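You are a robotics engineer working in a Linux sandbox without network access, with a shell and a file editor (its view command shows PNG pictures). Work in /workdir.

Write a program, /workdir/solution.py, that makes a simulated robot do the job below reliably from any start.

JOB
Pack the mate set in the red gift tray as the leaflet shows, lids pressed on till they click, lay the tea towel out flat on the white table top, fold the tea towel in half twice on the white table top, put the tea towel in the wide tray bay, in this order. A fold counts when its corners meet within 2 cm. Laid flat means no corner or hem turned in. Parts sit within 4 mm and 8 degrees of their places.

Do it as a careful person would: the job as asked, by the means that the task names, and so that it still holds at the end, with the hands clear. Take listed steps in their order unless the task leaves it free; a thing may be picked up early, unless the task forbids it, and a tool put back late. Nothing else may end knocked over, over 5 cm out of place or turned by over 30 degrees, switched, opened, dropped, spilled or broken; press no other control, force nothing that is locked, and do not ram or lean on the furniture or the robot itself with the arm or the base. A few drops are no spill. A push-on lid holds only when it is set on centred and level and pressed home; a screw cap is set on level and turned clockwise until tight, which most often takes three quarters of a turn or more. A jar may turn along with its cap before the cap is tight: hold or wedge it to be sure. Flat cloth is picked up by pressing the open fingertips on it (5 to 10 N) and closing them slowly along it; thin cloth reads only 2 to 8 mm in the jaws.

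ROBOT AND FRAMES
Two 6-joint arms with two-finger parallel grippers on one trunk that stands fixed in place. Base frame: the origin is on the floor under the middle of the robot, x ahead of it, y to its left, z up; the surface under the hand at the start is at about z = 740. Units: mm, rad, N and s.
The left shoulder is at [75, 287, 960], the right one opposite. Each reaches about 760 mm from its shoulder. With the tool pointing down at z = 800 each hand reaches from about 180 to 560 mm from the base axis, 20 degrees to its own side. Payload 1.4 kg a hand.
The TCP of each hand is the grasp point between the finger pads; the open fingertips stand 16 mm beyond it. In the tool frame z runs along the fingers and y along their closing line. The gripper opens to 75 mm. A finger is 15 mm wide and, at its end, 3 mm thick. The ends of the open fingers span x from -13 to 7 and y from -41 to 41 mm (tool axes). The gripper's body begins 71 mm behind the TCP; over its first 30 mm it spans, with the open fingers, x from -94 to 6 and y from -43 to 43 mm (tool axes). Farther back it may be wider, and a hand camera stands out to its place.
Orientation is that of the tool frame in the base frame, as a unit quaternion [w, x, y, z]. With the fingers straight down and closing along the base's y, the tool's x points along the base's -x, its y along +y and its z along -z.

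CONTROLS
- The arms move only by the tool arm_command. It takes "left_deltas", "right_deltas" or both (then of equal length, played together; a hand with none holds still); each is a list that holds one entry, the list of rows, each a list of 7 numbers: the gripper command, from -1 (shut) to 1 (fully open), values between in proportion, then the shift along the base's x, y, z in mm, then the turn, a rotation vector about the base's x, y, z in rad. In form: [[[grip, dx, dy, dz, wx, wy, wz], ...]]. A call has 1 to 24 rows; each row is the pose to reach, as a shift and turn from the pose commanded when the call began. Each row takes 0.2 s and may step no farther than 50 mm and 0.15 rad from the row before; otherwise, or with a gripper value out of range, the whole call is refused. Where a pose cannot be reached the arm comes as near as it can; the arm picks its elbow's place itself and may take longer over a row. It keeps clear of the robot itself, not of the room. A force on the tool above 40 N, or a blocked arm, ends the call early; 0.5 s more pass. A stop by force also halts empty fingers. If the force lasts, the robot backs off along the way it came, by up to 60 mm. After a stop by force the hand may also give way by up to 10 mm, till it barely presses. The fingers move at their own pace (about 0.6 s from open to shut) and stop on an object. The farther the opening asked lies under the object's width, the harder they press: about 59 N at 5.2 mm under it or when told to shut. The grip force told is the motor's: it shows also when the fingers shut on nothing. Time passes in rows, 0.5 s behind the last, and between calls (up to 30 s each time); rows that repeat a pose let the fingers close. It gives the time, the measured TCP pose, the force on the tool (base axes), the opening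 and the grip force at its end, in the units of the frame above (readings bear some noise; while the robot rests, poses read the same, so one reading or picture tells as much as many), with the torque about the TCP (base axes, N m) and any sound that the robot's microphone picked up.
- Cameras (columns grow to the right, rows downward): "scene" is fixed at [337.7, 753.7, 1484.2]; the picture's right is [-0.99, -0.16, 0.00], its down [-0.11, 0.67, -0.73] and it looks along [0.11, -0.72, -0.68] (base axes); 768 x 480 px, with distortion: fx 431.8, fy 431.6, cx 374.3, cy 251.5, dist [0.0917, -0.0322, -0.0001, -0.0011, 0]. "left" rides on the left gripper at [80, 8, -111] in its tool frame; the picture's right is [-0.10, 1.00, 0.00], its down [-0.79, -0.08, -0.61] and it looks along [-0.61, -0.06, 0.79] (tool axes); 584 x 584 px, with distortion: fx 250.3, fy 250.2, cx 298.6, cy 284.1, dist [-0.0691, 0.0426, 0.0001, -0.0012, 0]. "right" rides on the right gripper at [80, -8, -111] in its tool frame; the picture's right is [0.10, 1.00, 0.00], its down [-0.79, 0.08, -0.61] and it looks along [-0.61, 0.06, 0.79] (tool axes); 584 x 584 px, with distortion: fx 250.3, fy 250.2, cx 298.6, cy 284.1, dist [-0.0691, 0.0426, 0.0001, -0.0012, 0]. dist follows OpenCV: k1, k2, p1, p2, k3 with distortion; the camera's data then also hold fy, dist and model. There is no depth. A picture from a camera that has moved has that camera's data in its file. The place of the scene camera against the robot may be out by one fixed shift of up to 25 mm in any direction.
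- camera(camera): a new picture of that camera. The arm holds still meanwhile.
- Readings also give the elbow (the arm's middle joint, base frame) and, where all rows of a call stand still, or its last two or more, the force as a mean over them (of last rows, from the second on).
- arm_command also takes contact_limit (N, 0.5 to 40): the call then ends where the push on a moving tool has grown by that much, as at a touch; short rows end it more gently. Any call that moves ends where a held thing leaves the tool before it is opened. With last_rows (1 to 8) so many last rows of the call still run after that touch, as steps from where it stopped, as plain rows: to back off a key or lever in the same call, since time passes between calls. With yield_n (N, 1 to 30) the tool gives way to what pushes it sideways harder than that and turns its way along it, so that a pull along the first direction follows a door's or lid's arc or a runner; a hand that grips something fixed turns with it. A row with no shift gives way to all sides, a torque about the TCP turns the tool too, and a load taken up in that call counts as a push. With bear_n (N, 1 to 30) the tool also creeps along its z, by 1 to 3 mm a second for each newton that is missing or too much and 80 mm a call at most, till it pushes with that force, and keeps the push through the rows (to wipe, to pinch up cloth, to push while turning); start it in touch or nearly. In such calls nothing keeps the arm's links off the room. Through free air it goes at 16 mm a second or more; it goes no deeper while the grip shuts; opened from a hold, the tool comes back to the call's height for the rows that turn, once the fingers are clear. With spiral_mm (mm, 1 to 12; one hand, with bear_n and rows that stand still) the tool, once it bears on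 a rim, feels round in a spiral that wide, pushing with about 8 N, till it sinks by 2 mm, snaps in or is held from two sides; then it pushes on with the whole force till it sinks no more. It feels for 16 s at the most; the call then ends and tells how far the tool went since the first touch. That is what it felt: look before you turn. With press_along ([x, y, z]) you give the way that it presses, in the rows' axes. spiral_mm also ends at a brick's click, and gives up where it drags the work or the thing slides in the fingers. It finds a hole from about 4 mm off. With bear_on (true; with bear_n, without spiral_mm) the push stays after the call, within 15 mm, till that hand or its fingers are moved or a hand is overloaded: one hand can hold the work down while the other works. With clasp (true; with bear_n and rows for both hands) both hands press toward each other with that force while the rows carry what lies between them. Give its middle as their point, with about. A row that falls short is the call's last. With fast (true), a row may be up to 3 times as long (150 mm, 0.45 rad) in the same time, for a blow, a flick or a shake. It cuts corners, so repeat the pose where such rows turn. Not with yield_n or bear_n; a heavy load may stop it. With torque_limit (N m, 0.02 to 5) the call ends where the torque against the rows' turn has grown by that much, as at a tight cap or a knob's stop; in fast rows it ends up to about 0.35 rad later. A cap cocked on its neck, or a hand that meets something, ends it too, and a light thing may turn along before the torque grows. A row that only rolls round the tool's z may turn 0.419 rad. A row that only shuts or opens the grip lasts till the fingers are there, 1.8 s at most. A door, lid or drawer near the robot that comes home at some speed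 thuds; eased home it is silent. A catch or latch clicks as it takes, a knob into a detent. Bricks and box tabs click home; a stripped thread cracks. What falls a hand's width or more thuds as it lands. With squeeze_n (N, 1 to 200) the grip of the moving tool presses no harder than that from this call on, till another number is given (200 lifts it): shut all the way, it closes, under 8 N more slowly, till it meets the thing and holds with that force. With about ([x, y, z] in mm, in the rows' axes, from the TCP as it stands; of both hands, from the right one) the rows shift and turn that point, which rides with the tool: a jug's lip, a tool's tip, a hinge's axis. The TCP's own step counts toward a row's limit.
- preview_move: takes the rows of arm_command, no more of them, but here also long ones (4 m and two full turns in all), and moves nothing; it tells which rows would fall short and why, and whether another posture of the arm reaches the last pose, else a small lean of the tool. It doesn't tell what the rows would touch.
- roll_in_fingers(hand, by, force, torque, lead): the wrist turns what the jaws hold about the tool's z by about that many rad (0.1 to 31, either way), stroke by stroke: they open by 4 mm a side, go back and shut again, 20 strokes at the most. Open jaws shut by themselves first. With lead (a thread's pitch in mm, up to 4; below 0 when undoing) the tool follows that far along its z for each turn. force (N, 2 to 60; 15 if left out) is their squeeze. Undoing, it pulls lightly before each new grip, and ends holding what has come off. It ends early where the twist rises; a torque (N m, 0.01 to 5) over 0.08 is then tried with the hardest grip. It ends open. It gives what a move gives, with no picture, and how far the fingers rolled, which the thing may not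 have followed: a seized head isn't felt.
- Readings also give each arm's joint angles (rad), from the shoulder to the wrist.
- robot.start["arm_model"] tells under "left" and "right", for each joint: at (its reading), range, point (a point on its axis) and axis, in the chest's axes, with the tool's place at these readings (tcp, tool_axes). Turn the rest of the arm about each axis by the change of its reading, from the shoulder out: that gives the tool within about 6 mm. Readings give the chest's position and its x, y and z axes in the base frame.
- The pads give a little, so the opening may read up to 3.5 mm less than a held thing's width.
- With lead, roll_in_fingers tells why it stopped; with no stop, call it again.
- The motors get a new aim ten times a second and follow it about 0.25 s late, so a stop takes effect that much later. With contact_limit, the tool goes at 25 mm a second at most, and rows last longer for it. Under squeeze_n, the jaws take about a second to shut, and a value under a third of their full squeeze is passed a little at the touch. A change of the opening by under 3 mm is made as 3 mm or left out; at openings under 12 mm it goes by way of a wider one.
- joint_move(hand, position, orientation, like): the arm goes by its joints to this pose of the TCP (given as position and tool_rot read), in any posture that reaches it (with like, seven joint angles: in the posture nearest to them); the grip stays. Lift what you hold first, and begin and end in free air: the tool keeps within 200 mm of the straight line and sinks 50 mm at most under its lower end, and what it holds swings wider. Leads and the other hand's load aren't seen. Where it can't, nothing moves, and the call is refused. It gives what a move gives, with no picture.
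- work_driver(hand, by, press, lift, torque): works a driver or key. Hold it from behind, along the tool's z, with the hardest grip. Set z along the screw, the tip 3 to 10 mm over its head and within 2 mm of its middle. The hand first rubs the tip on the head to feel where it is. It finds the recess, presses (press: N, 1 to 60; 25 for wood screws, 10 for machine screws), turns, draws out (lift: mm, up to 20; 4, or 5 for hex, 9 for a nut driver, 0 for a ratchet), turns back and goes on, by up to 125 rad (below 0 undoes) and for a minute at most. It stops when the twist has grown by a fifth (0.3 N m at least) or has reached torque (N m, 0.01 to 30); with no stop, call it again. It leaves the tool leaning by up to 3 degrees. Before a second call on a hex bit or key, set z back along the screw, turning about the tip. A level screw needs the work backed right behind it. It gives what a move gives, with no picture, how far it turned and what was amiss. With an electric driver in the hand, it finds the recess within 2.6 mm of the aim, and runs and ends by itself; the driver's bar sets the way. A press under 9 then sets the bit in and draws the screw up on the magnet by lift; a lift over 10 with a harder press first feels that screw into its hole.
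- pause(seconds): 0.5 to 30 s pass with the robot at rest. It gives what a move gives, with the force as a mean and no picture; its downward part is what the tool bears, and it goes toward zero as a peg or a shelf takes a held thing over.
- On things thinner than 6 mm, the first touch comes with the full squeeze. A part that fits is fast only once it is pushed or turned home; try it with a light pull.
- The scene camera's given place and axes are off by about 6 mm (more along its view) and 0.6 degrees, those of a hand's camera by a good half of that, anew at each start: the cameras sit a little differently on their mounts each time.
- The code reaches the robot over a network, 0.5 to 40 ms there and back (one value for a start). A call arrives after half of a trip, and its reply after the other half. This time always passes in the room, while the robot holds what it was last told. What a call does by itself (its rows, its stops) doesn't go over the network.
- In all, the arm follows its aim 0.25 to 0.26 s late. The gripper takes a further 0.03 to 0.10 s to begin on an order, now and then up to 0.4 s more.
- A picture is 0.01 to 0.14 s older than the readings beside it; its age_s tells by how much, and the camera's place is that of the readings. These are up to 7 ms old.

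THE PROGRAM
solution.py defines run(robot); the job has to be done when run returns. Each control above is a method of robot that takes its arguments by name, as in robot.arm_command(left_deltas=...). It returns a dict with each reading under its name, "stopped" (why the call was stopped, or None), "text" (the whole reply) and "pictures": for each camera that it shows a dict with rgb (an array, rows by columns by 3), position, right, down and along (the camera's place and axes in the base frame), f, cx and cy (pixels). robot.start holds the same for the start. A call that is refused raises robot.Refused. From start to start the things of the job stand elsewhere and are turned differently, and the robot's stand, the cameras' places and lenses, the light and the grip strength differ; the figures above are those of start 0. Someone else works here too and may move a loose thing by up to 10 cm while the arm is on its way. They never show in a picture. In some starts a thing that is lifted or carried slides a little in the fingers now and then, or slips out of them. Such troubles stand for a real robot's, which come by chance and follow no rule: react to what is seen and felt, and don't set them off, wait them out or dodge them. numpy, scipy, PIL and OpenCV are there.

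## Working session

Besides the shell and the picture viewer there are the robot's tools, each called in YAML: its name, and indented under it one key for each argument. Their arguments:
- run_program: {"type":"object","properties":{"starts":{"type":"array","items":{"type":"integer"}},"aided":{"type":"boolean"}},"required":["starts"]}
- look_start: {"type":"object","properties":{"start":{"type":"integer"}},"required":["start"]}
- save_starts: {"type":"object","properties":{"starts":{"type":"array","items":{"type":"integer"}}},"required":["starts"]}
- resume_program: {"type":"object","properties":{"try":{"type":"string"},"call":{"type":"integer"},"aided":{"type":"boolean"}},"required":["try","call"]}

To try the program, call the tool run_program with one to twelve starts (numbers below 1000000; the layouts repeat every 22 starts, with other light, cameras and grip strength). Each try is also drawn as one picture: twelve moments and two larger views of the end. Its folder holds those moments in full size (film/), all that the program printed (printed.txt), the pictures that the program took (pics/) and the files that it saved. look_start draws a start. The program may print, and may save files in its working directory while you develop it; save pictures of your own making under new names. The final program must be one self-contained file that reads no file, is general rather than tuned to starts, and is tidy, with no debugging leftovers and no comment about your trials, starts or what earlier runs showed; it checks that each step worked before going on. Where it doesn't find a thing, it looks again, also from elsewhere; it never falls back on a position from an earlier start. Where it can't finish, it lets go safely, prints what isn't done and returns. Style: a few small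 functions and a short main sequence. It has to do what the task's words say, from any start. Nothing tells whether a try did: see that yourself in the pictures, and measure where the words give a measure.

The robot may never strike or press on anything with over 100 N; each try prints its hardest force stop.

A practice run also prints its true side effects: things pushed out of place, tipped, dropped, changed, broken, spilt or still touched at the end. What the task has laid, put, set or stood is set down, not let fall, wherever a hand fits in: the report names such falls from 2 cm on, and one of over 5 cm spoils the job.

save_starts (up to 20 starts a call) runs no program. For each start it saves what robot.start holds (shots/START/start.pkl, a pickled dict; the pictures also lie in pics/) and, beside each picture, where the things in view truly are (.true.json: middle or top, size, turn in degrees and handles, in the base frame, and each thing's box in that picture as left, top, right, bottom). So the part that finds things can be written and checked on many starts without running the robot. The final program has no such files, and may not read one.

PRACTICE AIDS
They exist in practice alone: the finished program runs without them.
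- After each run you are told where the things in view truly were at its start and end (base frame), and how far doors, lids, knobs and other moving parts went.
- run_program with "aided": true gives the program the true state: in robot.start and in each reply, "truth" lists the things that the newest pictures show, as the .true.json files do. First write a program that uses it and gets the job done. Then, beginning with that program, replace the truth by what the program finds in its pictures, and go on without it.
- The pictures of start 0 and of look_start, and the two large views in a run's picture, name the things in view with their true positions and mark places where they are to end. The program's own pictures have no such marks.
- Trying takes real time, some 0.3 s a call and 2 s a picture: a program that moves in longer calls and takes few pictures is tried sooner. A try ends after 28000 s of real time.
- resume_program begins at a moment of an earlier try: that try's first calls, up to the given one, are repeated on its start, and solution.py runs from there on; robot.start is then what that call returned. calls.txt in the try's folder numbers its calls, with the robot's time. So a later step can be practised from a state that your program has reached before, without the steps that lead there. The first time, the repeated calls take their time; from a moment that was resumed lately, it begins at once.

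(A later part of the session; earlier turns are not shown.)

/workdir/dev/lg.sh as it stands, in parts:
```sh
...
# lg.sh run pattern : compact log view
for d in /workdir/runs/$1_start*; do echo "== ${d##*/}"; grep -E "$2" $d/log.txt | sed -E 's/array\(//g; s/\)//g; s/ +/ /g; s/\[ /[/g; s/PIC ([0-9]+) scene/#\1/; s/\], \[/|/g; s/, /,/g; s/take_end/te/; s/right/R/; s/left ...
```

run_program:
  starts: [16,18,21,3,4,6,8,10,38,40,11,12]
  aided: true

```text
start 16: the program ran to its end; ended at 213 s after 172 calls; force stops 0; side effects: none; picture: runs/052_start16/film.png
truly, at the start (base frame, mm): green yerba tin middle [609.0, -250.0, 789.0], turned -163.0 degrees; pink sugar tin middle [600.0, -375.0, 789.0], turned -90.0 degrees; orange coffee tin middle [621.0, -161.0, 787.0], turned -3.0 degrees; wooden mate cup middle [583.0, -549.0, 785.0], turned 60.0 degrees; steel drinking straw middle [517.0, -510.0, 770.0], turned -90.0 degrees; green tin lid middle [541.0, -169.0, 753.0], turned -95.0 degrees; pink tin lid middle [518.0, -295.0, 754.0], turned -90.0 degrees; orange tin lid middle [594.0, -463.0, 754.0], turned -94.0 degrees; tea towel middle [387.0, 150.0, 763.0], its own corners [[362.0, 140.0, 741.0], [528.0, 122.0, 741.0], [423.0, 69.0, 741.0], [240.0, 147.0, 741.0]], 18% lying open; white table top top [520.0, -90.0, 740.0], turned -90.0 degrees; wide tray bay top [310.0, -301.0, 745.0], turned -90.0 degrees; red gift tray middle [310.0, -390.0, 757.0], turned -90.0 degrees; mate set board middle [560.0, -390.0, 758.0], turned -90.0 degrees
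truly, at the end (base frame, mm): green yerba tin middle [405.0, -472.0, 788.0], turned 166.0 degrees; pink sugar tin middle [405.0, -557.0, 788.0], turned -123.0 degrees; orange coffee tin middle [315.0, -472.0, 788.0], turned -73.0 degrees; wooden mate cup middle [583.0, -549.0, 785.0], turned 60.0 degrees; steel drinking straw middle [517.0, -510.0, 770.0], turned -90.0 degrees; green tin lid middle [405.0, -472.0, 831.0], turned -145.0 degrees; pink tin lid middle [405.0, -557.0, 831.0], turned -130.0 degrees; orange tin lid middle [315.0, -472.0, 831.0], turned -70.0 degrees; tea towel middle [387.0, 150.0, 763.0], its own corners [[362.0, 140.0, 741.0], [528.0, 122.0, 741.0], [423.0, 69.0, 741.0], [240.0, 147.0, 741.0]], 18% lying open; white table top top [520.0, -90.0, 740.0], turned -90.0 degrees; wide tray bay top [310.0, -301.0, 745.0], turned -90.0 degrees; red gift tray middle [310.0, -390.0, 757.0], turned -90.0 degrees; mate set board middle [560.0, -390.0, 758.0], turned -90.0 degrees

start 18: the program ran to its end; ended at 231 s after 177 calls; force stops 0; side effects: none; picture: runs/052_start18/film.png
truly, at the start (base frame, mm): green yerba tin middle [631.0, -288.0, 789.0], turned 2.0 degrees; pink sugar tin middle [630.0, -375.0, 789.0], turned -144.0 degrees; orange coffee tin middle [608.0, -165.0, 788.0], turned -22.0 degrees; wooden mate cup middle [604.0, -465.0, 785.0], turned -90.0 degrees; steel drinking straw middle [522.0, -510.0, 770.0], turned -90.0 degrees; green tin lid middle [522.0, -185.0, 754.0], turned -22.0 degrees; pink tin lid middle [520.0, -378.0, 754.0], turned -94.0 degrees; orange tin lid middle [599.0, -547.0, 754.0], turned -131.0 degrees; tea towel middle [344.0, 97.0, 764.0], its own corners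 [[326.0, 92.0, 741.0], [481.0, 84.0, 741.0], [393.0, 19.0, 750.0], [201.0, 87.0, 741.0]], 19% lying open; white table top top [520.0, -90.0, 740.0], turned -90.0 degrees; wide tray bay top [310.0, -301.0, 745.0], turned -90.0 degrees; red gift tray middle [310.0, -390.0, 757.0], turned -90.0 degrees; mate set board middle [564.0, -390.0, 758.0], turned -90.0 degrees
truly, at the end (base frame, mm): green yerba tin middle [406.0, -473.0, 788.0], turned -30.0 degrees; pink sugar tin middle [404.0, -556.0, 788.0], turned 167.0 degrees; orange coffee tin middle [315.0, -472.0, 788.0], turned -79.0 degrees; wooden mate cup middle [604.0, -465.0, 785.0], turned -90.0 degrees; steel drinking straw middle [522.0, -510.0, 770.0], turned -90.0 degrees; green tin lid middle [406.0, -473.0, 831.0], turned -61.0 degrees; pink tin lid middle [404.0, -556.0, 831.0], turned -159.0 degrees; orange tin lid middle [315.0, -472.0, 831.0], turned 149.0 degrees; tea towel middle [344.0, 97.0, 764.0], its own corners [[326.0, 92.0, 741.0], [481.0, 84.0, 741.0], [393.0, 19.0, 750.0], [201.0, 87.0, 741.0]], 19% lying open; white table top top [520.0, -90.0, 740.0], turned -90.0 degrees; wide tray bay top [310.0, -301.0, 745.0], turned -90.0 degrees; red gift tray middle [310.0, -390.0, 757.0], turned -90.0 degrees; mate set board middle [564.0, -390.0, 758.0], turned -90.0 degrees

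start 21: the program ran to its end; ended at 207 s after 167 calls; force stops 0; side effects: none; picture: runs/052_start21/film.png
truly, at the start (base frame, mm): green yerba tin middle [629.0, -301.0, 789.0], turned -98.0 degrees; pink sugar tin middle [655.0, -388.0, 787.0], turned 154.0 degrees; orange coffee tin middle [610.0, -222.0, 789.0], turned -101.0 degrees; wooden mate cup middle [615.0, -492.0, 785.0], turned -33.0 degrees; steel drinking straw middle [517.0, -509.0, 770.0], turned -90.0 degrees; green tin lid middle [520.0, -167.0, 753.0], turned 124.0 degrees; pink tin lid middle [518.0, -295.0, 754.0], turned -90.0 degrees; orange tin lid middle [518.0, -375.0, 754.0], turned -90.0 degrees; tea towel middle [337.0, 114.0, 765.0], its own corners [[315.0, 97.0, 741.0], [477.0, 128.0, 741.0], [404.0, 51.0, 741.0], [199.0, 60.0, 741.0]], 19% lying open; white table top top [520.0, -90.0, 740.0], turned -90.0 degrees; wide tray bay top [310.0, -301.0, 745.0], turned -90.0 degrees; red gift tray middle [310.0, -390.0, 757.0], turned -90.0 degrees; mate set board middle [560.0, -390.0, 758.0], turned -90.0 degrees
truly, at the end (base frame, mm): green yerba tin middle [406.0, -473.0, 788.0], turned -153.0 degrees; pink sugar tin middle [406.0, -557.0, 788.0], turned 163.0 degrees; orange coffee tin middle [315.0, -471.0, 788.0], turned -149.0 degrees; wooden mate cup middle [615.0, -492.0, 785.0], turned -33.0 degrees; steel drinking straw middle [517.0, -510.0, 770.0], turned -90.0 degrees; green tin lid middle [406.0, -473.0, 831.0], turned 75.0 degrees; pink tin lid middle [406.0, -557.0, 831.0], turned -139.0 degrees; orange tin lid middle [315.0, -471.0, 831.0], turned -121.0 degrees; tea towel middle [337.0, 114.0, 765.0], its own corners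 [[315.0, 97.0, 741.0], [477.0, 128.0, 741.0], [404.0, 51.0, 741.0], [199.0, 60.0, 741.0]], 19% lying open; white table top top [520.0, -90.0, 740.0], turned -90.0 degrees; wide tray bay top [310.0, -301.0, 745.0], turned -90.0 degrees; red gift tray middle [310.0, -390.0, 757.0], turned -90.0 degrees; mate set board middle [560.0, -390.0, 758.0], turned -90.0 degrees

start 3: the program ran to its end; ended at 206 s after 160 calls; force stops 0; side effects: none; picture: runs/052_start3/film.png
truly, at the start (base frame, mm): green yerba tin middle [656.0, -364.0, 787.0], turned 65.0 degrees; pink sugar tin middle [577.0, -576.0, 789.0], turned 74.0 degrees; orange coffee tin middle [618.0, -161.0, 787.0], turned 132.0 degrees; wooden mate cup middle [600.0, -465.0, 785.0], turned -90.0 degrees; steel drinking straw middle [517.0, -510.0, 770.0], turned -90.0 degrees; green tin lid middle [518.0, -215.0, 754.0], turned -90.0 degrees; pink tin lid middle [518.0, -295.0, 754.0], turned -90.0 degrees; orange tin lid middle [518.0, -375.0, 754.0], turned -90.0 degrees; tea towel middle [360.0, 95.0, 769.0], its own corners [[335.0, 73.0, 741.0], [496.0, 90.0, 741.0], [413.0, 27.0, 782.0], [222.0, 47.0, 741.0]], 17% lying open; white table top top [520.0, -90.0, 740.0], turned -90.0 degrees; wide tray bay top [310.0, -301.0, 745.0], turned -90.0 degrees; red gift tray middle [310.0, -390.0, 757.0], turned -90.0 degrees; mate set board middle [560.0, -390.0, 758.0], turned -90.0 degrees
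truly, at the end (base frame, mm): green yerba tin middle [405.0, -473.0, 788.0], turned 41.0 degrees; pink sugar tin middle [405.0, -556.0, 788.0], turned 57.0 degrees; orange coffee tin middle [316.0, -472.0, 788.0], turned 70.0 degrees; wooden mate cup middle [600.0, -465.0, 785.0], turned -90.0 degrees; steel drinking straw middle [517.0, -510.0, 770.0], turned -90.0 degrees; green tin lid middle [405.0, -473.0, 831.0], turned -130.0 degrees; pink tin lid middle [405.0, -556.0, 831.0], turned -130.0 degrees; orange tin lid middle [316.0, -472.0, 831.0], turned -146.0 degrees; tea towel middle [360.0, 95.0, 769.0], its own corners [[335.0, 73.0, 741.0], [496.0, 90.0, 741.0], [413.0, 27.0, 782.0], [222.0, 47.0, 741.0]], 17% lying open; white table top top [520.0, -90.0, 740.0], turned -90.0 degrees; wide tray bay top [310.0, -301.0, 745.0], turned -90.0 degrees; red gift tray middle [310.0, -390.0, 757.0], turned -90.0 degrees; mate set board middle [560.0, -390.0, 758.0], turned -90.0 degrees

start 4: the program ran to its end; ended at 203 s after 163 calls; force stops 0; side effects: none; picture: runs/052_start4/film.png
truly, at the start (base frame, mm): green yerba tin middle [592.0, -232.0, 789.0], turned -16.0 degrees; pink sugar tin middle [566.0, -465.0, 789.0], turned 86.0 degrees; orange coffee tin middle [628.0, -91.0, 789.0], turned 49.0 degrees; wooden mate cup middle [636.0, -323.0, 785.0], turned -68.0 degrees; steel drinking straw middle [515.0, -420.0, 770.0], turned -90.0 degrees; green tin lid middle [516.0, -125.0, 754.0], turned -90.0 degrees; pink tin lid middle [516.0, -205.0, 754.0], turned -90.0 degrees; orange tin lid middle [516.0, -285.0, 754.0], turned -90.0 degrees; tea towel middle [365.0, 202.0, 764.0], its own corners [[334.0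, 200.0, 741.0], [498.0, 203.0, 741.0], [412.0, 131.0, 741.0], [206.0, 194.0, 741.0]], 19% lying open; white table top top [520.0, 10.0, 740.0], turned -90.0 degrees; wide tray bay top [310.0, -201.0, 745.0], turned -90.0 degrees; red gift tray middle [310.0, -290.0, 757.0], turned -90.0 degrees; mate set board middle [558.0, -300.0, 758.0], turned -90.0 degrees; mate set leaflet middle [697.0, 200.0, 873.0], turned -76.0 degrees
truly, at the end (base frame, mm): green yerba tin middle [404.0, -372.0, 788.0], turned -32.0 degrees; pink sugar tin middle [405.0, -456.0, 788.0], turned 62.0 degrees; orange coffee tin middle [315.0, -371.0, 788.0], turned -22.0 degrees; wooden mate cup middle [636.0, -323.0, 785.0], turned -68.0 degrees; steel drinking straw middle [515.0, -420.0, 770.0], turned -90.0 degrees; green tin lid middle [404.0, -372.0, 831.0], turned -123.0 degrees; pink tin lid middle [405.0, -456.0, 831.0], turned -124.0 degrees; orange tin lid middle [315.0, -371.0, 831.0], turned -91.0 degrees; tea towel middle [365.0, 202.0, 764.0], its own corners [[334.0, 200.0, 741.0], [498.0, 203.0, 741.0], [412.0, 131.0, 741.0], [206.0, 194.0, 741.0]], 19% lying open; white table top top [520.0, 10.0, 740.0], turned -90.0 degrees; wide tray bay top [310.0, -201.0, 745.0], turned -90.0 degrees; red gift tray middle [310.0, -290.0, 757.0], turned -90.0 degrees; mate set board middle [558.0, -300.0, 758.0], turned -90.0 degrees

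start 6: the program ran to its end; ended at 217 s after 175 calls; force stops 0; side effects: none; picture: runs/052_start6/film.png
truly, at the start (base frame, mm): green yerba tin middle [600.0, -245.0, 789.0], turned -90.0 degrees; pink sugar tin middle [632.0, -364.0, 789.0], turned 147.0 degrees; orange coffee tin middle [600.0, -165.0, 789.0], turned -90.0 degrees; wooden mate cup middle [637.0, -480.0, 785.0], turned -118.0 degrees; steel drinking straw middle [518.0, -459.0, 770.0], turned -90.0 degrees; green tin lid middle [518.0, -165.0, 754.0], turned -90.0 degrees; pink tin lid middle [518.0, -245.0, 754.0], turned -90.0 degrees; orange tin lid middle [518.0, -325.0, 754.0], turned -90.0 degrees; tea towel middle [408.0, 182.0, 765.0], its own corners [[392.0, 166.0, 741.0], [545.0, 198.0, 741.0], [468.0, 118.0, 756.0], [273.0, 133.0, 741.0]], 18% lying open; white table top top [520.0, -40.0, 740.0], turned -90.0 degrees; wide tray bay top [310.0, -251.0, 745.0], turned -90.0 degrees; red gift tray middle [310.0, -340.0, 757.0], turned -90.0 degrees; mate set board middle [560.0, -340.0, 758.0], turned -90.0 degrees
truly, at the end (base frame, mm): green yerba tin middle [404.0, -422.0, 788.0], turned -146.0 degrees; pink sugar tin middle [405.0, -506.0, 788.0], turned 99.0 degrees; orange coffee tin middle [316.0, -421.0, 788.0], turned -137.0 degrees; wooden mate cup middle [637.0, -480.0, 785.0], turned -118.0 degrees; steel drinking straw middle [518.0, -459.0, 770.0], turned -90.0 degrees; green tin lid middle [404.0, -422.0, 831.0], turned -130.0 degrees; pink tin lid middle [405.0, -506.0, 831.0], turned -131.0 degrees; orange tin lid middle [316.0, -421.0, 831.0], turned -113.0 degrees; tea towel middle [408.0, 182.0, 765.0], its own corners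 [[392.0, 166.0, 741.0], [545.0, 198.0, 741.0], [468.0, 118.0, 756.0], [273.0, 133.0, 741.0]], 18% lying open; white table top top [520.0, -40.0, 740.0], turned -90.0 degrees; wide tray bay top [310.0, -251.0, 745.0], turned -90.0 degrees; red gift tray middle [310.0, -340.0, 757.0], turned -90.0 degrees; mate set board middle [560.0, -340.0, 758.0], turned -90.0 degrees

start 8: the program ran to its end; ended at 220 s after 178 calls; force stops 0; side effects: none; picture: runs/052_start8/film.png
truly, at the start (base frame, mm): green yerba tin middle [600.0, -295.0, 789.0], turned -90.0 degrees; pink sugar tin middle [652.0, -375.0, 787.0], turned 88.0 degrees; orange coffee tin middle [633.0, -177.0, 789.0], turned 21.0 degrees; wooden mate cup middle [585.0, -514.0, 785.0], turned 179.0 degrees; steel drinking straw middle [517.0, -509.0, 770.0], turned -90.0 degrees; green tin lid middle [511.0, -178.0, 754.0], turned 0.0 degrees; pink tin lid middle [518.0, -295.0, 754.0], turned -90.0 degrees; orange tin lid middle [518.0, -375.0, 754.0], turned -90.0 degrees; tea towel middle [377.0, 111.0, 766.0], its own corners [[368.0, 85.0, 741.0], [513.0, 118.0, 741.0], [435.0, 43.0, 762.0], [239.0, 62.0, 741.0]], 17% lying open; white table top top [520.0, -90.0, 740.0], turned -90.0 degrees; wide tray bay top [310.0, -301.0, 745.0], turned -90.0 degrees; red gift tray middle [310.0, -390.0, 757.0], turned -90.0 degrees; mate set board middle [560.0, -390.0, 758.0], turned -90.0 degrees
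truly, at the end (base frame, mm): green yerba tin middle [405.0, -471.0, 788.0], turned -116.0 degrees; pink sugar tin middle [404.0, -557.0, 788.0], turned 95.0 degrees; orange coffee tin middle [316.0, -472.0, 788.0], turned -34.0 degrees; wooden mate cup middle [585.0, -514.0, 785.0], turned 179.0 degrees; steel drinking straw middle [517.0, -510.0, 770.0], turned -90.0 degrees; green tin lid middle [405.0, -471.0, 831.0], turned -41.0 degrees; pink tin lid middle [404.0, -557.0, 831.0], turned -130.0 degrees; orange tin lid middle [316.0, -472.0, 831.0], turned -114.0 degrees; tea towel middle [377.0, 111.0, 766.0], its own corners [[368.0, 85.0, 741.0], [513.0, 118.0, 741.0], [435.0, 43.0, 762.0], [239.0, 62.0, 741.0]], 17% lying open; white table top top [520.0, -90.0, 740.0], turned -90.0 degrees; wide tray bay top [310.0, -301.0, 745.0], turned -90.0 degrees; red gift tray middle [310.0, -390.0, 757.0], turned -90.0 degrees; mate set board middle [560.0, -390.0, 758.0], turned -90.0 degrees

start 10: the program ran to its end; ended at 234 s after 183 calls; force stops 0; side effects: none; picture: runs/052_start10/film.png
truly, at the start (base frame, mm): green yerba tin middle [600.0, -295.0, 789.0], turned -90.0 degrees; pink sugar tin middle [632.0, -442.0, 789.0], turned 76.0 degrees; orange coffee tin middle [624.0, -193.0, 789.0], turned 11.0 degrees; wooden mate cup middle [653.0, -540.0, 783.0], turned -80.0 degrees; steel drinking straw middle [517.0, -509.0, 770.0], turned -90.0 degrees; green tin lid middle [518.0, -215.0, 754.0], turned -90.0 degrees; pink tin lid middle [518.0, -295.0, 754.0], turned -90.0 degrees; orange tin lid middle [518.0, -375.0, 754.0], turned -90.0 degrees; tea towel middle [400.0, 82.0, 764.0], its own corners [[393.0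, 62.0, 741.0], [519.0, 151.0, 741.0], [489.0, 43.0, 741.0], [286.0, 1.0, 741.0]], 18% lying open; white table top top [520.0, -90.0, 740.0], turned -90.0 degrees; wide tray bay top [310.0, -301.0, 745.0], turned -90.0 degrees; red gift tray middle [310.0, -390.0, 757.0], turned -90.0 degrees; mate set leaflet middle [693.0, 92.0, 873.0], turned -104.0 degrees; mate set board middle [560.0, -390.0, 758.0], turned -90.0 degrees
truly, at the end (base frame, mm): green yerba tin middle [404.0, -471.0, 788.0], turned -114.0 degrees; pink sugar tin middle [406.0, -556.0, 788.0], turned 85.0 degrees; orange coffee tin middle [315.0, -472.0, 788.0], turned -44.0 degrees; wooden mate cup middle [653.0, -540.0, 783.0], turned -80.0 degrees; steel drinking straw middle [517.0, -509.0, 770.0], turned -90.0 degrees; green tin lid middle [404.0, -471.0, 831.0], turned -131.0 degrees; pink tin lid middle [406.0, -556.0, 831.0], turned -129.0 degrees; orange tin lid middle [315.0, -472.0, 831.0], turned -114.0 degrees; tea towel middle [400.0, 82.0, 764.0], its own corners [[393.0, 62.0, 741.0], [519.0, 151.0, 741.0], [489.0, 43.0, 741.0], [286.0, 1.0, 741.0]], 18% lying open; white table top top [520.0, -90.0, 740.0], turned -90.0 degrees; wide tray bay top [310.0, -301.0, 745.0], turned -90.0 degrees; red gift tray middle [310.0, -390.0, 757.0], turned -90.0 degrees; mate set board middle [560.0, -390.0, 758.0], turned -90.0 degrees

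start 38: the program ran to its end; ended at 211 s after 169 calls; force stops 0; side effects: none; picture: runs/052_start38/film.png
truly, at the start (base frame, mm): green yerba tin middle [609.0, -250.0, 789.0], turned -163.0 degrees; pink sugar tin middle [600.0, -375.0, 789.0], turned -90.0 degrees; orange coffee tin middle [621.0, -161.0, 787.0], turned -3.0 degrees; wooden mate cup middle [583.0, -549.0, 785.0], turned 60.0 degrees; steel drinking straw middle [517.0, -510.0, 770.0], turned -90.0 degrees; green tin lid middle [541.0, -169.0, 753.0], turned -95.0 degrees; pink tin lid middle [518.0, -295.0, 754.0], turned -90.0 degrees; orange tin lid middle [594.0, -463.0, 754.0], turned -94.0 degrees; tea towel middle [387.0, 150.0, 763.0], its own corners [[362.0, 140.0, 741.0], [528.0, 122.0, 741.0], [423.0, 69.0, 741.0], [240.0, 147.0, 741.0]], 18% lying open; white table top top [520.0, -90.0, 740.0], turned -90.0 degrees; wide tray bay top [310.0, -301.0, 745.0], turned -90.0 degrees; red gift tray middle [310.0, -390.0, 757.0], turned -90.0 degrees; mate set board middle [560.0, -390.0, 758.0], turned -90.0 degrees; mate set leaflet middle [703.0, 101.0, 873.0], turned -88.0 degrees
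truly, at the end (base frame, mm): green yerba tin middle [404.0, -471.0, 788.0], turned 166.0 degrees; pink sugar tin middle [405.0, -556.0, 788.0], turned -122.0 degrees; orange coffee tin middle [314.0, -471.0, 788.0], turned -65.0 degrees; wooden mate cup middle [583.0, -549.0, 785.0], turned 60.0 degrees; steel drinking straw middle [517.0, -510.0, 770.0], turned -90.0 degrees; green tin lid middle [404.0, -471.0, 831.0], turned -142.0 degrees; pink tin lid middle [405.0, -556.0, 831.0], turned -130.0 degrees; orange tin lid middle [314.0, -471.0, 831.0], turned -71.0 degrees; tea towel middle [387.0, 150.0, 763.0], its own corners [[362.0, 140.0, 741.0], [528.0, 122.0, 741.0], [423.0, 69.0, 741.0], [240.0, 147.0, 741.0]], 18% lying open; white table top top [520.0, -90.0, 740.0], turned -90.0 degrees; wide tray bay top [310.0, -301.0, 745.0], turned -90.0 degrees; red gift tray middle [310.0, -390.0, 757.0], turned -90.0 degrees; mate set board middle [560.0, -390.0, 758.0], turned -90.0 degrees

start 40: the program ran to its end; ended at 225 s after 169 calls; force stops 0; side effects: none; picture: runs/052_start40/film.png
truly, at the start (base frame, mm): green yerba tin middle [631.0, -288.0, 789.0], turned 2.0 degrees; pink sugar tin middle [630.0, -375.0, 789.0], turned -144.0 degrees; orange coffee tin middle [608.0, -165.0, 788.0], turned -22.0 degrees; wooden mate cup middle [604.0, -465.0, 785.0], turned -90.0 degrees; steel drinking straw middle [522.0, -510.0, 770.0], turned -90.0 degrees; green tin lid middle [522.0, -185.0, 754.0], turned -22.0 degrees; pink tin lid middle [520.0, -378.0, 754.0], turned -94.0 degrees; orange tin lid middle [599.0, -547.0, 754.0], turned -131.0 degrees; tea towel middle [344.0, 97.0, 764.0], its own corners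 [[326.0, 92.0, 741.0], [481.0, 84.0, 741.0], [393.0, 19.0, 750.0], [201.0, 87.0, 741.0]], 19% lying open; white table top top [520.0, -90.0, 740.0], turned -90.0 degrees; wide tray bay top [310.0, -301.0, 745.0], turned -90.0 degrees; red gift tray middle [310.0, -390.0, 757.0], turned -90.0 degrees; mate set board middle [564.0, -390.0, 758.0], turned -90.0 degrees
truly, at the end (base frame, mm): green yerba tin middle [404.0, -473.0, 788.0], turned -31.0 degrees; pink sugar tin middle [405.0, -556.0, 788.0], turned 176.0 degrees; orange coffee tin middle [316.0, -472.0, 788.0], turned -79.0 degrees; wooden mate cup middle [604.0, -465.0, 785.0], turned -90.0 degrees; steel drinking straw middle [522.0, -510.0, 770.0], turned -90.0 degrees; green tin lid middle [404.0, -473.0, 831.0], turned -62.0 degrees; pink tin lid middle [405.0, -556.0, 831.0], turned -145.0 degrees; orange tin lid middle [316.0, -472.0, 831.0], turned 152.0 degrees; tea towel middle [344.0, 97.0, 764.0], its own corners [[326.0, 92.0, 741.0], [481.0, 84.0, 741.0], [393.0, 19.0, 750.0], [201.0, 87.0, 741.0]], 19% lying open; white table top top [520.0, -90.0, 740.0], turned -90.0 degrees; wide tray bay top [310.0, -301.0, 745.0], turned -90.0 degrees; red gift tray middle [310.0, -390.0, 757.0], turned -90.0 degrees; mate set board middle [564.0, -390.0, 758.0], turned -90.0 degrees

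start 11: the program ran to its end; ended at 213 s after 170 calls; force stops 0; side effects: none; picture: runs/052_start11/film.png
truly, at the start (base frame, mm): green yerba tin middle [595.0, -453.0, 789.0], turned -136.0 degrees; pink sugar tin middle [600.0, -275.0, 789.0], turned -90.0 degrees; orange coffee tin middle [618.0, -90.0, 789.0], turned 9.0 degrees; wooden mate cup middle [600.0, -365.0, 785.0], turned -90.0 degrees; steel drinking straw middle [517.0, -409.0, 770.0], turned -90.0 degrees; green tin lid middle [518.0, -115.0, 754.0], turned -90.0 degrees; pink tin lid middle [548.0, -199.0, 754.0], turned 1.0 degrees; orange tin lid middle [637.0, -188.0, 754.0], turned 23.0 degrees; tea towel middle [351.0, 199.0, 766.0], its own corners [[323.0, 185.0, 741.0], [486.0, 197.0, 741.0], [399.0, 121.0, 755.0], [180.0, 215.0, 741.0]], 19% lying open; white table top top [520.0, 10.0, 740.0], turned -90.0 degrees; wide tray bay top [310.0, -201.0, 745.0], turned -90.0 degrees; red gift tray middle [310.0, -290.0, 757.0], turned -90.0 degrees; mate set board middle [560.0, -290.0, 758.0], turned -90.0 degrees
truly, at the end (base frame, mm): green yerba tin middle [404.0, -372.0, 788.0], turned -137.0 degrees; pink sugar tin middle [405.0, -455.0, 788.0], turned -131.0 degrees; orange coffee tin middle [315.0, -371.0, 788.0], turned -63.0 degrees; wooden mate cup middle [600.0, -365.0, 785.0], turned -90.0 degrees; steel drinking straw middle [517.0, -410.0, 770.0], turned -90.0 degrees; green tin lid middle [404.0, -372.0, 831.0], turned -130.0 degrees; pink tin lid middle [405.0, -455.0, 831.0], turned -43.0 degrees; orange tin lid middle [315.0, -371.0, 831.0], turned -32.0 degrees; tea towel middle [351.0, 199.0, 766.0], its own corners [[323.0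, 185.0, 741.0], [486.0, 197.0, 741.0], [399.0, 121.0, 755.0], [180.0, 215.0, 741.0]], 19% lying open; wide tray bay top [310.0, -201.0, 745.0], turned -90.0 degrees; red gift tray middle [310.0, -290.0, 757.0], turned -90.0 degrees; mate set board middle [560.0, -290.0, 758.0], turned -90.0 degrees

start 12: the program ran to its end; ended at 212 s after 169 calls; force stops 0; side effects: none; picture: runs/052_start12/film.png
truly, at the start (base frame, mm): green yerba tin middle [600.0, -295.0, 789.0], turned -90.0 degrees; pink sugar tin middle [600.0, -375.0, 789.0], turned -90.0 degrees; orange coffee tin middle [600.0, -215.0, 789.0], turned -90.0 degrees; wooden mate cup middle [656.0, -498.0, 783.0], turned -96.0 degrees; steel drinking straw middle [518.0, -509.0, 770.0], turned -90.0 degrees; green tin lid middle [516.0, -168.0, 753.0], turned 18.0 degrees; pink tin lid middle [518.0, -295.0, 754.0], turned -90.0 degrees; orange tin lid middle [518.0, -375.0, 754.0], turned -90.0 degrees; tea towel middle [409.0, 132.0, 764.0], its own corners [[399.0, 112.0, 741.0], [532.0, 190.0, 741.0], [489.0, 76.0, 741.0], [299.0, 53.0, 741.0]], 18% lying open; white table top top [520.0, -90.0, 740.0], turned -90.0 degrees; wide tray bay top [310.0, -301.0, 745.0], turned -90.0 degrees; red gift tray middle [310.0, -390.0, 757.0], turned -90.0 degrees; mate set board middle [560.0, -390.0, 758.0], turned -90.0 degrees
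truly, at the end (base frame, mm): green yerba tin middle [406.0, -472.0, 788.0], turned -114.0 degrees; pink sugar tin middle [405.0, -555.0, 788.0], turned -129.0 degrees; orange coffee tin middle [315.0, -471.0, 788.0], turned -130.0 degrees; wooden mate cup middle [656.0, -498.0, 783.0], turned -96.0 degrees; steel drinking straw middle [518.0, -509.0, 770.0], turned -90.0 degrees; green tin lid middle [406.0, -472.0, 831.0], turned -29.0 degrees; pink tin lid middle [405.0, -555.0, 831.0], turned -154.0 degrees; orange tin lid middle [315.0, -471.0, 831.0], turned -114.0 degrees; tea towel middle [409.0, 132.0, 764.0], its own corners [[399.0, 112.0, 741.0], [532.0, 190.0, 741.0], [489.0, 76.0, 741.0], [299.0, 53.0, 741.0]], 18% lying open; white table top top [520.0, -90.0, 740.0], turned -90.0 degrees; wide tray bay top [310.0, -301.0, 745.0], turned -90.0 degrees; red gift tray middle [310.0, -390.0, 757.0], turned -90.0 degrees; mate set board middle [560.0, -390.0, 758.0], turned -90.0 degrees
```

```bash
cd /workdir && for r in runs/052_start*; do awk -v r=$r '/^  t[0-9]/{l=$0} /snap/{print substr(r,10), "SNAP", substr(l,index(l," n"),4), substr(l, index(l," e "))} /^SET \(.lid/{print substr(r,10), $0} /^RESULT/{print r,$0}' $r/log.txt; done | sed 's/  */ /g; s/tray \[[^]]*\] -90.0//; s/np.float64//' | cut -c1-150
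```

```text
runs/052_start10 RESULT not home ('tin', 'pink') 0.0
start10 SET ('lid', 'green') TRUE [ 0. 0. -1.] tilt 0  [ 5.4 -0.5 -3.7] [1, (0.734375)]
start10 SNAP n12 e [-1.6 1. -5.7] [ 0.3 0.9 -0.2] F [-0.9 1. 28. ] op 27.9 
start10 SET ('lid', 'pink') TRUE [-1. 1. -1.] tilt 0  [ 0.4 -2.9 0.5] [1, (0.8125)]
start10 SNAP n12 e [-2.6 1.5 -5.6] [-0. 0.8 -0. ] F [-0.7 0.4 28.9] op 28.0 
start10 SET ('lid', 'orange') TRUE [ 0. 0. -1.] tilt 0  [-4.7 3. 9.9] [1, (0.5625)]
start10 SNAP n12 e [-2. 1.8 -5.3] [0.2 0.7 0.2] F [-0.1 0.4 28.5] op 28.1 
start11 SET ('lid', 'green') TRUE [ 1. 0. -1.] tilt 0  [-4.6 1.7 4.3] [1, (0.734375)]
start11 SNAP n12 e [-2.8 0.5 -6.8] [ 0.3 0.7 -0.1] F [ 0.4 -1.2 28.2] op 28.4 
start11 SET ('lid', 'pink') TRUE [ 0. 0. -1.] tilt 0  [-4.6 3.7 7.2] [1, (0.71875)]
start11 SNAP n12 e [ 1.2 0.7 -6.3] [0.2 0.1 0.1] F [-0.3 -0.8 26.6] op 28.4 
start11 SET ('lid', 'orange') TRUE [-1. -1. -1.] tilt 0  [-0.9 2.2 3.4] [1, (0.75)]
start11 SNAP n12 e [-2.6 1.3 -5.4] [ 0.5 0.7 -0.2] F [-0.4 -0.1 28. ] op 27.7 
start12 SET ('lid', 'green') TRUE [-1. 0. -1.] tilt 0  [1.7 0.4 0.4] [1, (0.796875)]
start12 SNAP n12 e [ 0.7 1.1 -4.1] [0.1 0.2 0.3] F [-1.8 0.1 28.5] op 28.0 
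start12 SET ('lid', 'pink') TRUE [ 0. 0. -1.] tilt 0  [-3.1 4.4 9.5] [1, (0.71875)]
start12 SNAP n12 e [-1.6 -0.7 -3.5] [ 0. 0.2 -0.2] F [-1.4 2.3 28.7] op 28.0 
start12 SET ('lid', 'orange') TRUE [ 0. -1. -1.] tilt 0  None [1, 0]
start12 SNAP n12 e [-1.7 0.1 -3.1] [ 0.3 0.1 -0.4] F [ 1.1 0.5 28.4] op 28.4 
start16 SET ('lid', 'green') TRUE [ 1. 0. -1.] tilt 0  [-0.9 -0.5 0.4] [1, (0.90625)]
start16 SNAP n12 e [ 0.4 1.8 -7.4] [0.6 0.3 0.1] F [-1. 0.4 27.6] op 28.5 
start16 SET ('lid', 'pink') TRUE [ 0. 1. -1.] tilt 0  [-2.4 1.1 5.3] [1, (0.78125)]
start16 SNAP n12 e [-0.7 1.4 -7.8] [ 0.6 0.2 -0.6] F [-0.3 -1.2 28.2] op 28.0 
start16 SET ('lid', 'orange') TRUE [ 0. 0. -1.] tilt 0  [-1.4 1.2 3.4] [1, (0.625)]
start16 SNAP n12 e [-0.4 1.8 -6.1] [ 0.7 0.6 -0.1] F [-1.6 -1.3 26.8] op 28.0 
start18 SET ('lid', 'green') TRUE [-1. 0. -1.] tilt 0  [ 1.6 -2.6 -0. ] [1, (0.765625)]
start18 SNAP n12 e [-3.4 -0.1 -5. ] [ 0.1 0.6 -0. ] F [-1.7 1.3 29.4] op 27.7 
start18 SET ('lid', 'pink') TRUE [ 1. 0. -1.] tilt 0  [-3.2 2. 5.9] [1, (0.765625)]
start18 SNAP n12 e [-1.6 -1. -6.4] [0.1 0.3 0.1] F [-2.2 2.5 30.3] op 27.7 
start18 SET ('lid', 'orange') TRUE [ 0. 0. -1.] tilt 0  [ 0.3 -0.1 2.8] [2, (0.65625)]
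start18 SNAP n12 e [-3.9 2.2 -3.6] [0.3 0.6 0.1] F [ 1.3 0.3 29.6] op 28.5 
start21 SET ('lid', 'green') TRUE [-1. 0. -1.] tilt 0  [0.2 0.4 1. ] [1, (0.875)]
start21 SNAP n12 e [-1.1 -0.6 -6.1] [ 0.4 0.5 -0.2] F [-1.5 -0.1 28.4] op 28.0 
start21 SET ('lid', 'pink') TRUE [-1. 1. -1.] tilt 0  [-3.6 3.7 8.9] [1, (0.75)]
start21 SNAP n12 e [-2.2 1.6 -5.3] [0.5 0.4 0.3] F [-1.1 1.5 27.5] op 28.0 
start21 SET ('lid', 'orange') TRUE [ 1. 0. -1.] tilt 0  [-3.5 1.7 5.8] [1, (0.578125)]
start21 SNAP n12 e [ 0.5 -0.8 -4.4] [ 0.3 -0.1 0.1] F [-1.5 0.3 28.3] op 28.2 
start3 SET ('lid', 'green') TRUE [ 0. 1. -1.] tilt 0  [ 0.5 -0.7 -0.2] [1, (0.78125)]
start3 SNAP n12 e [-3. 1.9 -8. ] [ 0.8 1.3 -0.1] F [-1.7 -0.1 29.1] op 27.8 
start3 SET ('lid', 'pink') TRUE [ 0. 0. -1.] tilt 0  [-3.6 0.8 3.5] [1, (0.78125)]
start3 SNAP n12 e [-1. 1. -6.6] [ 0.4 0.3 -0. ] F [-1.8 0.5 27.7] op 28.1 
start3 SET ('lid', 'orange') TRUE [-1. 0. -1.] tilt 0  [-5.1 3.2 10.8] [1, (0.625)]
start3 SNAP n12 e [-2.6 1.5 -5.6] [ 0.4 0.6 -0.2] F [ 0.1 -1.1 27.5] op 28.3 
start38 SET ('lid', 'green') TRUE [ 1. -1. -1.] tilt 0  [-1. 0.8 0.4] [1, (0.84375)]
start38 SNAP n12 e [-0.9 0.5 -7.8] [ 0.9 0.5 -0.4] F [-0.6 -0.3 27.9] op 28.4 
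start38 SET ('lid', 'pink') TRUE [ 0. 0. -1.] tilt 0  [-2.2 -0.5 2.5] [1, (0.75)]
start38 SNAP n12 e [-2.2 1.7 -8. ] [ 0.7 0.2 -0.2] F [-0.3 -1.1 26.2] op 28.1 
start38 SET ('lid', 'orange') TRUE [ 0. -1. -1.] tilt 0  [-1.3 3.6 4. ] [1, (0.640625)]
start38 SNAP n12 e [-1. 1.4 -5.8] [ 0.8 0.3 -0.3] F [ 0.2 -1.4 26.1] op 28.1 
start4 SET ('lid', 'green') TRUE [ 0. 0. -1.] tilt 0  [-0.4 0.1 0.2] [1, (0.875)]
start4 SNAP n12 e [-1.3 -0.5 -5. ] [ 0.1 0.2 -0.3] F [-1.9 -0.7 28.4] op 28.3 
start4 SNAP n9 e [ 0.4 1.1 -3. ] [ 0.4 0.1 -0.4] F [-2.7 1.1 7.9] op 53.8 
start4 SET ('lid', 'pink') TRUE [0. 0. 0.] tilt 0  [-2.4 1.5 3.3] [1, (0.734375)]
start4 SET ('lid', 'orange') TRUE [ 0. 0. -1.] tilt 0  None [1, (0.5)]
start4 SNAP n12 e [-3.4 4. -4.6] [0.3 0.7 0.3] F [ 0.5 -1.4 28.1] op 27.8 
start40 SET ('lid', 'green') TRUE [ 1. 1. -1.] tilt 0  [-0.6 -2.4 0.3] [1, (0.703125)]
start40 SNAP n12 e [ 0.2 -2.1 -4.3] [-0.1 0.4 -0.1] F [-2. 0.8 28.8] op 27.6 
start40 SET ('lid', 'pink') TRUE [ 0. 2. -3.] tilt 8  [-0.9 2.9 9.1] [1, (0.84375)]
start40 SNAP n12 e [-1.3 1.2 -3.7] [-0.2 0.3 0.1] F [-1.2 1.3 29.5] op 27.6 
start40 SET ('lid', 'orange') TRUE [ 0. 0. -1.] tilt 0  [ 0.4 -0.5 1.9] [2, (0.59375)]
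start40 SNAP n12 e [-2. -0.8 -3.4] [0.4 0.8 0.3] F [ 0.4 0.3 28.9] op 27.6 
start6 SET ('lid', 'green') TRUE [ 1. 0. -1.] tilt 0  [-1.3 -1.1 0. ] [1, (0.84375)]
start6 SNAP n12 e [-0.6 -0.6 -4. ] [ 0.3 -0.1 0.1] F [-0.2 0. 29.3] op 27.5 
start6 SET ('lid', 'pink') TRUE [ 0. 0. -1.] tilt 0  [-3.5 2.7 6. ] [1, (0.796875)]
start6 SNAP n12 e [-2.6 1.5 -3.9] [ 0.3 -0.1 -0.3] F [-0.1 -1.7 30.2] op 28.5 
start6 SET ('lid', 'orange') TRUE [-1. -1. -1.] tilt 0  None [1, 0]
start6 SNAP n12 e [ 1.6 -0.6 -2.7] [ 0. -0.2 -0.4] F [-1.7 0.1 27.7] op 27.8 
start8 SET ('lid', 'green') TRUE [ 1. -1. -1.] tilt 0  [ 4.6 -1.3 -2.1] [1, (0.71875)]
start8 SNAP n12 e [-4.6 0.8 -5.6] [ 0.5 0.5 -0.2] F [-0.1 -1. 28.8] op 28.5 
start8 SET ('lid', 'pink') TRUE [ 1. 0. -1.] tilt 0  [-6.1 3. 9.6] [1, (0.703125)]
start8 SNAP n12 e [-2.1 0.1 -5.4] [ 0.2 -0.1 -0.3] F [ 1.7 -2. 28.6] op 28.2 
start8 SET ('lid', 'orange') TRUE [-1. 0. -1.] tilt 0  [-5.2 2.4 11.9] [1, (0.53125)]
start8 SNAP n12 e [-3.7 0.3 -4.2] [ 0.4 0.1 -0.4] F [-0.1 -1.7 28.4] op 28.2 
```

```bash
cd /workdir && grep -n "RESULT not home" -B28 -A22 runs/052_start10/log.txt | cut -c1-200; cat runs/052_start10/printed.txt | head
```

```text
57-miss [-1.6 -0.9 -3. ] TRUE [ -5.    0.  -32.5] tilt 10 tray [310.0, -390.0] -90.0
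58-  t59.9 r106 r n19 [ 400.8 -470.9  802.4] e [-1.9  0.1  2.6] [ 0.5  0.3 -0.2] F [ 0.4 -0.2  6.3] op 54.1  
59-short 1.5480067394316848
60-  t61.3 r108 r n4 [ 398.9 -470.8  805. ] e [ 0.4 -0.4  1.4] [-0.  -0.1  0. ] F [-0.7  0.3 -1.9] op 54.1  
61-true TRUE [ -5.    0.  -32.5] tilt 10 tray [310.0, -390.0] -90.0
62-  t62.8 r109 r n4 [ 399.3 -471.2  806.4] e [ 2.2 -1.1  2.2] [-0.2 -0.4 -0. ] F [ 0.6  0.2 -1. ] op 68.1  
63-  t64.2 r110 r n4 [ 401.5 -472.3  863.6] e [1.  0.2 2.9] [-0.1 -0.1 -0. ] F [-0.4 -0.1 -1.8] op 68.1  
64-PIC 16 right set tin green
65-SET ('tin', 'green') TRUE [ 0.  -1.  -0.5] tilt 0 tray [310.0, -390.0] -90.0 False [3, np.float64(0.9130434782608695)]
66-PIC 17 right done tin green
67-DONE ('tin', 'green') TRUE [ 0.  -1.  -0.5] tilt 0 tray [310.0, -390.0] -90.0
68-  t65.3 r113 r n2 [ 402.3 -472.4  876.3] e [ 0.6 -0.3  0.5] [ 0.1 -0.1 -0. ] F [-0.6  0.4 -1.6] op 72.1  
69-  t67.5 r115 r n8 [ 605.2 -437.5  876.3] e [ 1.   0.1 -1.9] [ 0.4 -0.1 -0.2] F [-5.5  0.7 -0.3] op 72.1  
70-PIC 18 right hover tin pink
71-look_for {('tin', 'pink'): array([ 635.1, -442.2,  746.6]), ('tin', 'orange'): None, ('cup', 'cup'): array([ 645. , -539.5,  747.6])}
72-  t69.0 r118 r n3 [ 627.8 -440.6  854.7] e [-1.   0.2 -0.6] [0.4 0.1 0.1] F [-6.1  0.9 -0.9] op 72.1  
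73-PIC 19 right at tin pink
74-look_for {('tin', 'pink'): array([ 634.4, -442. ,  747. ])}
75-  t70.6 r120 r n4 [ 626.8 -440.2  810.1] e [1.4 0.1 2.3] [ 0.  -0.4  0. ] F [ 1.4 -0.6  1.6] op 72.1  
76-PIC 20 right at tin pink
77-look_for {('tin', 'pink'): array([ 633.5, -442.2,  747.1])}
78-  t71.8 r123 r n2 [ 626.5 -440.5  810.2] e [-0.4 -0.7 -2.3] [ 0.2  0.  -0.1] F [ 0.1 -0.6  1.3] op 72.1  
79-  t73.5 r125 r n5 [ 626.1 -441.2  807.9] e [-0.3 -0.5 -0.5] [-0.1  0.1 -0. ] F [-4.3  1.5  1.9] op 54.1  
80-PIC 21 right shut tin pink
81-in_hand [23.2 -0.1 56.3] [-0.2 -0.1  0.1] [-0.2  0.1  0.1] 0.88
82-  t75.3 r129 r n4 [ 625.6 -441.7  908.4] e [2.  1.2 1.7] [ 0.  -0.6  0.4] F [ 1.8 -0.1 -0.9] op 3.1  stopped in row 4 (right hand): the held thing left the tool; the commanded pose is now the measu
83-    >> ['stopped in row 4 (right hand): the held thing left the tool; the commanded pose is now the measured one']
84-  t78.1 r131 r n11 [ 405.  -556.5  851.6] e [ 0.2 -0.2 -8. ] [ 0.6  0.5 -0.6] F [0.3 0.3 1.1] op 0.0  
85:RESULT not home ('tin', 'pink') 0.0
86-  t80.1 r133 r n4 [ 405.2 -556.7  843.6] e [-2.2  0.8 -3.3] [ 0.1  0.3 -0.2] F [ 1.1 -0.6  0.1] op 72.0  
87-  t81.4 r134 r n4 [ 403.  -555.9  895.3] e [0.1 0.7 2.9] [0.1 0.2 0.1] F [-0.6  0.5 -0.4] op 72.0  
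88-  t84.0 r135 r n10 [ 442.2 -302.4  970. ] e [ 0.5  1.8 -1.5] [0.1 0.  0.7] F [ 0.4 -0.2 -1.2] op 72.0  
89-PIC 22 right shut tin pink
90-look_for {('tin', 'pink'): array([ 642.1, -444. ,  746. ])}
91-  t86.9 r140 r n10 [ 632.  -438.4  876. ] e [-0.5 -0.6  0.9] [ 0.2  0.  -0.1] F [-6.2  2.  -0.8] op 72.0  
92-PIC 23 right hover tin pink
93-look_for {('tin', 'orange'): None, ('cup', 'cup'): array([ 644.3, -542.1,  747.5]), ('tin', 'pink'): array([ 638.3, -444.7,  748.6])}
94-  t88.4 r143 r n3 [ 645.8 -443.1  853.7] e [ 0.7 -0.5 -1.4] [ 0.3 -0.1  0.2] F [-5.7  1.2  0.5] op 72.0  
95-PIC 24 right at tin pink
96-look_for {('tin', 'pink'): array([ 638.1, -444.6,  749. ])}
97-  t90.0 r146 r n4 [ 645.4 -443.   809.2] e [1.1 0.1 0.3] [-0.2 -0.   0. ] F [ 0.4 -0.2  0.5] op 72.0  
98-PIC 25 right at tin pink
99-look_for {('tin', 'pink'): array([ 637.4, -442.4,  749.2])}
100-  t91.2 r148 r n2 [ 644.9 -440.8  809.3] e [ 1.4 -0.6 -1.1] [ 0.  -0.2  0.1] F [ 4.4 -1.1 -0.9] op 72.0  
101-  t92.9 r151 r n5 [ 646.3 -441.5  808.3] e [0.2 0.4 0. ] [ 0.2 -0.1 -0.2] F [ 2.4 -1.4 -0.2] op 54.8  
102-PIC 26 right shut tin pink
103-in_hand [40.  -2.4 41.4] [-1.7  1.2 -1.2] [-0.9 -0.4  1.1] 0.95
104-  t94.5 r154 r n4 [ 646.1 -441.   905.1] e [-1.9  0.8 -4.8] [ 0.4  0.7 -0. ] F [ 0.5 -1.4 -0.7] op 54.8  
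105-  t97.3 r157 r n11 [ 404.1 -558.2  848.4] e [-3.4 -0.5  3.5] [ 0.1  0.3 -0.1] F [0.2 0.3 0.6] op 54.8  
106-PIC 27 right over tin pink
107-in_hand [40.  -2.2 41.5] [-0.1  0.2  0.1] [-0.1 -0.2  0.2] 0.97
```

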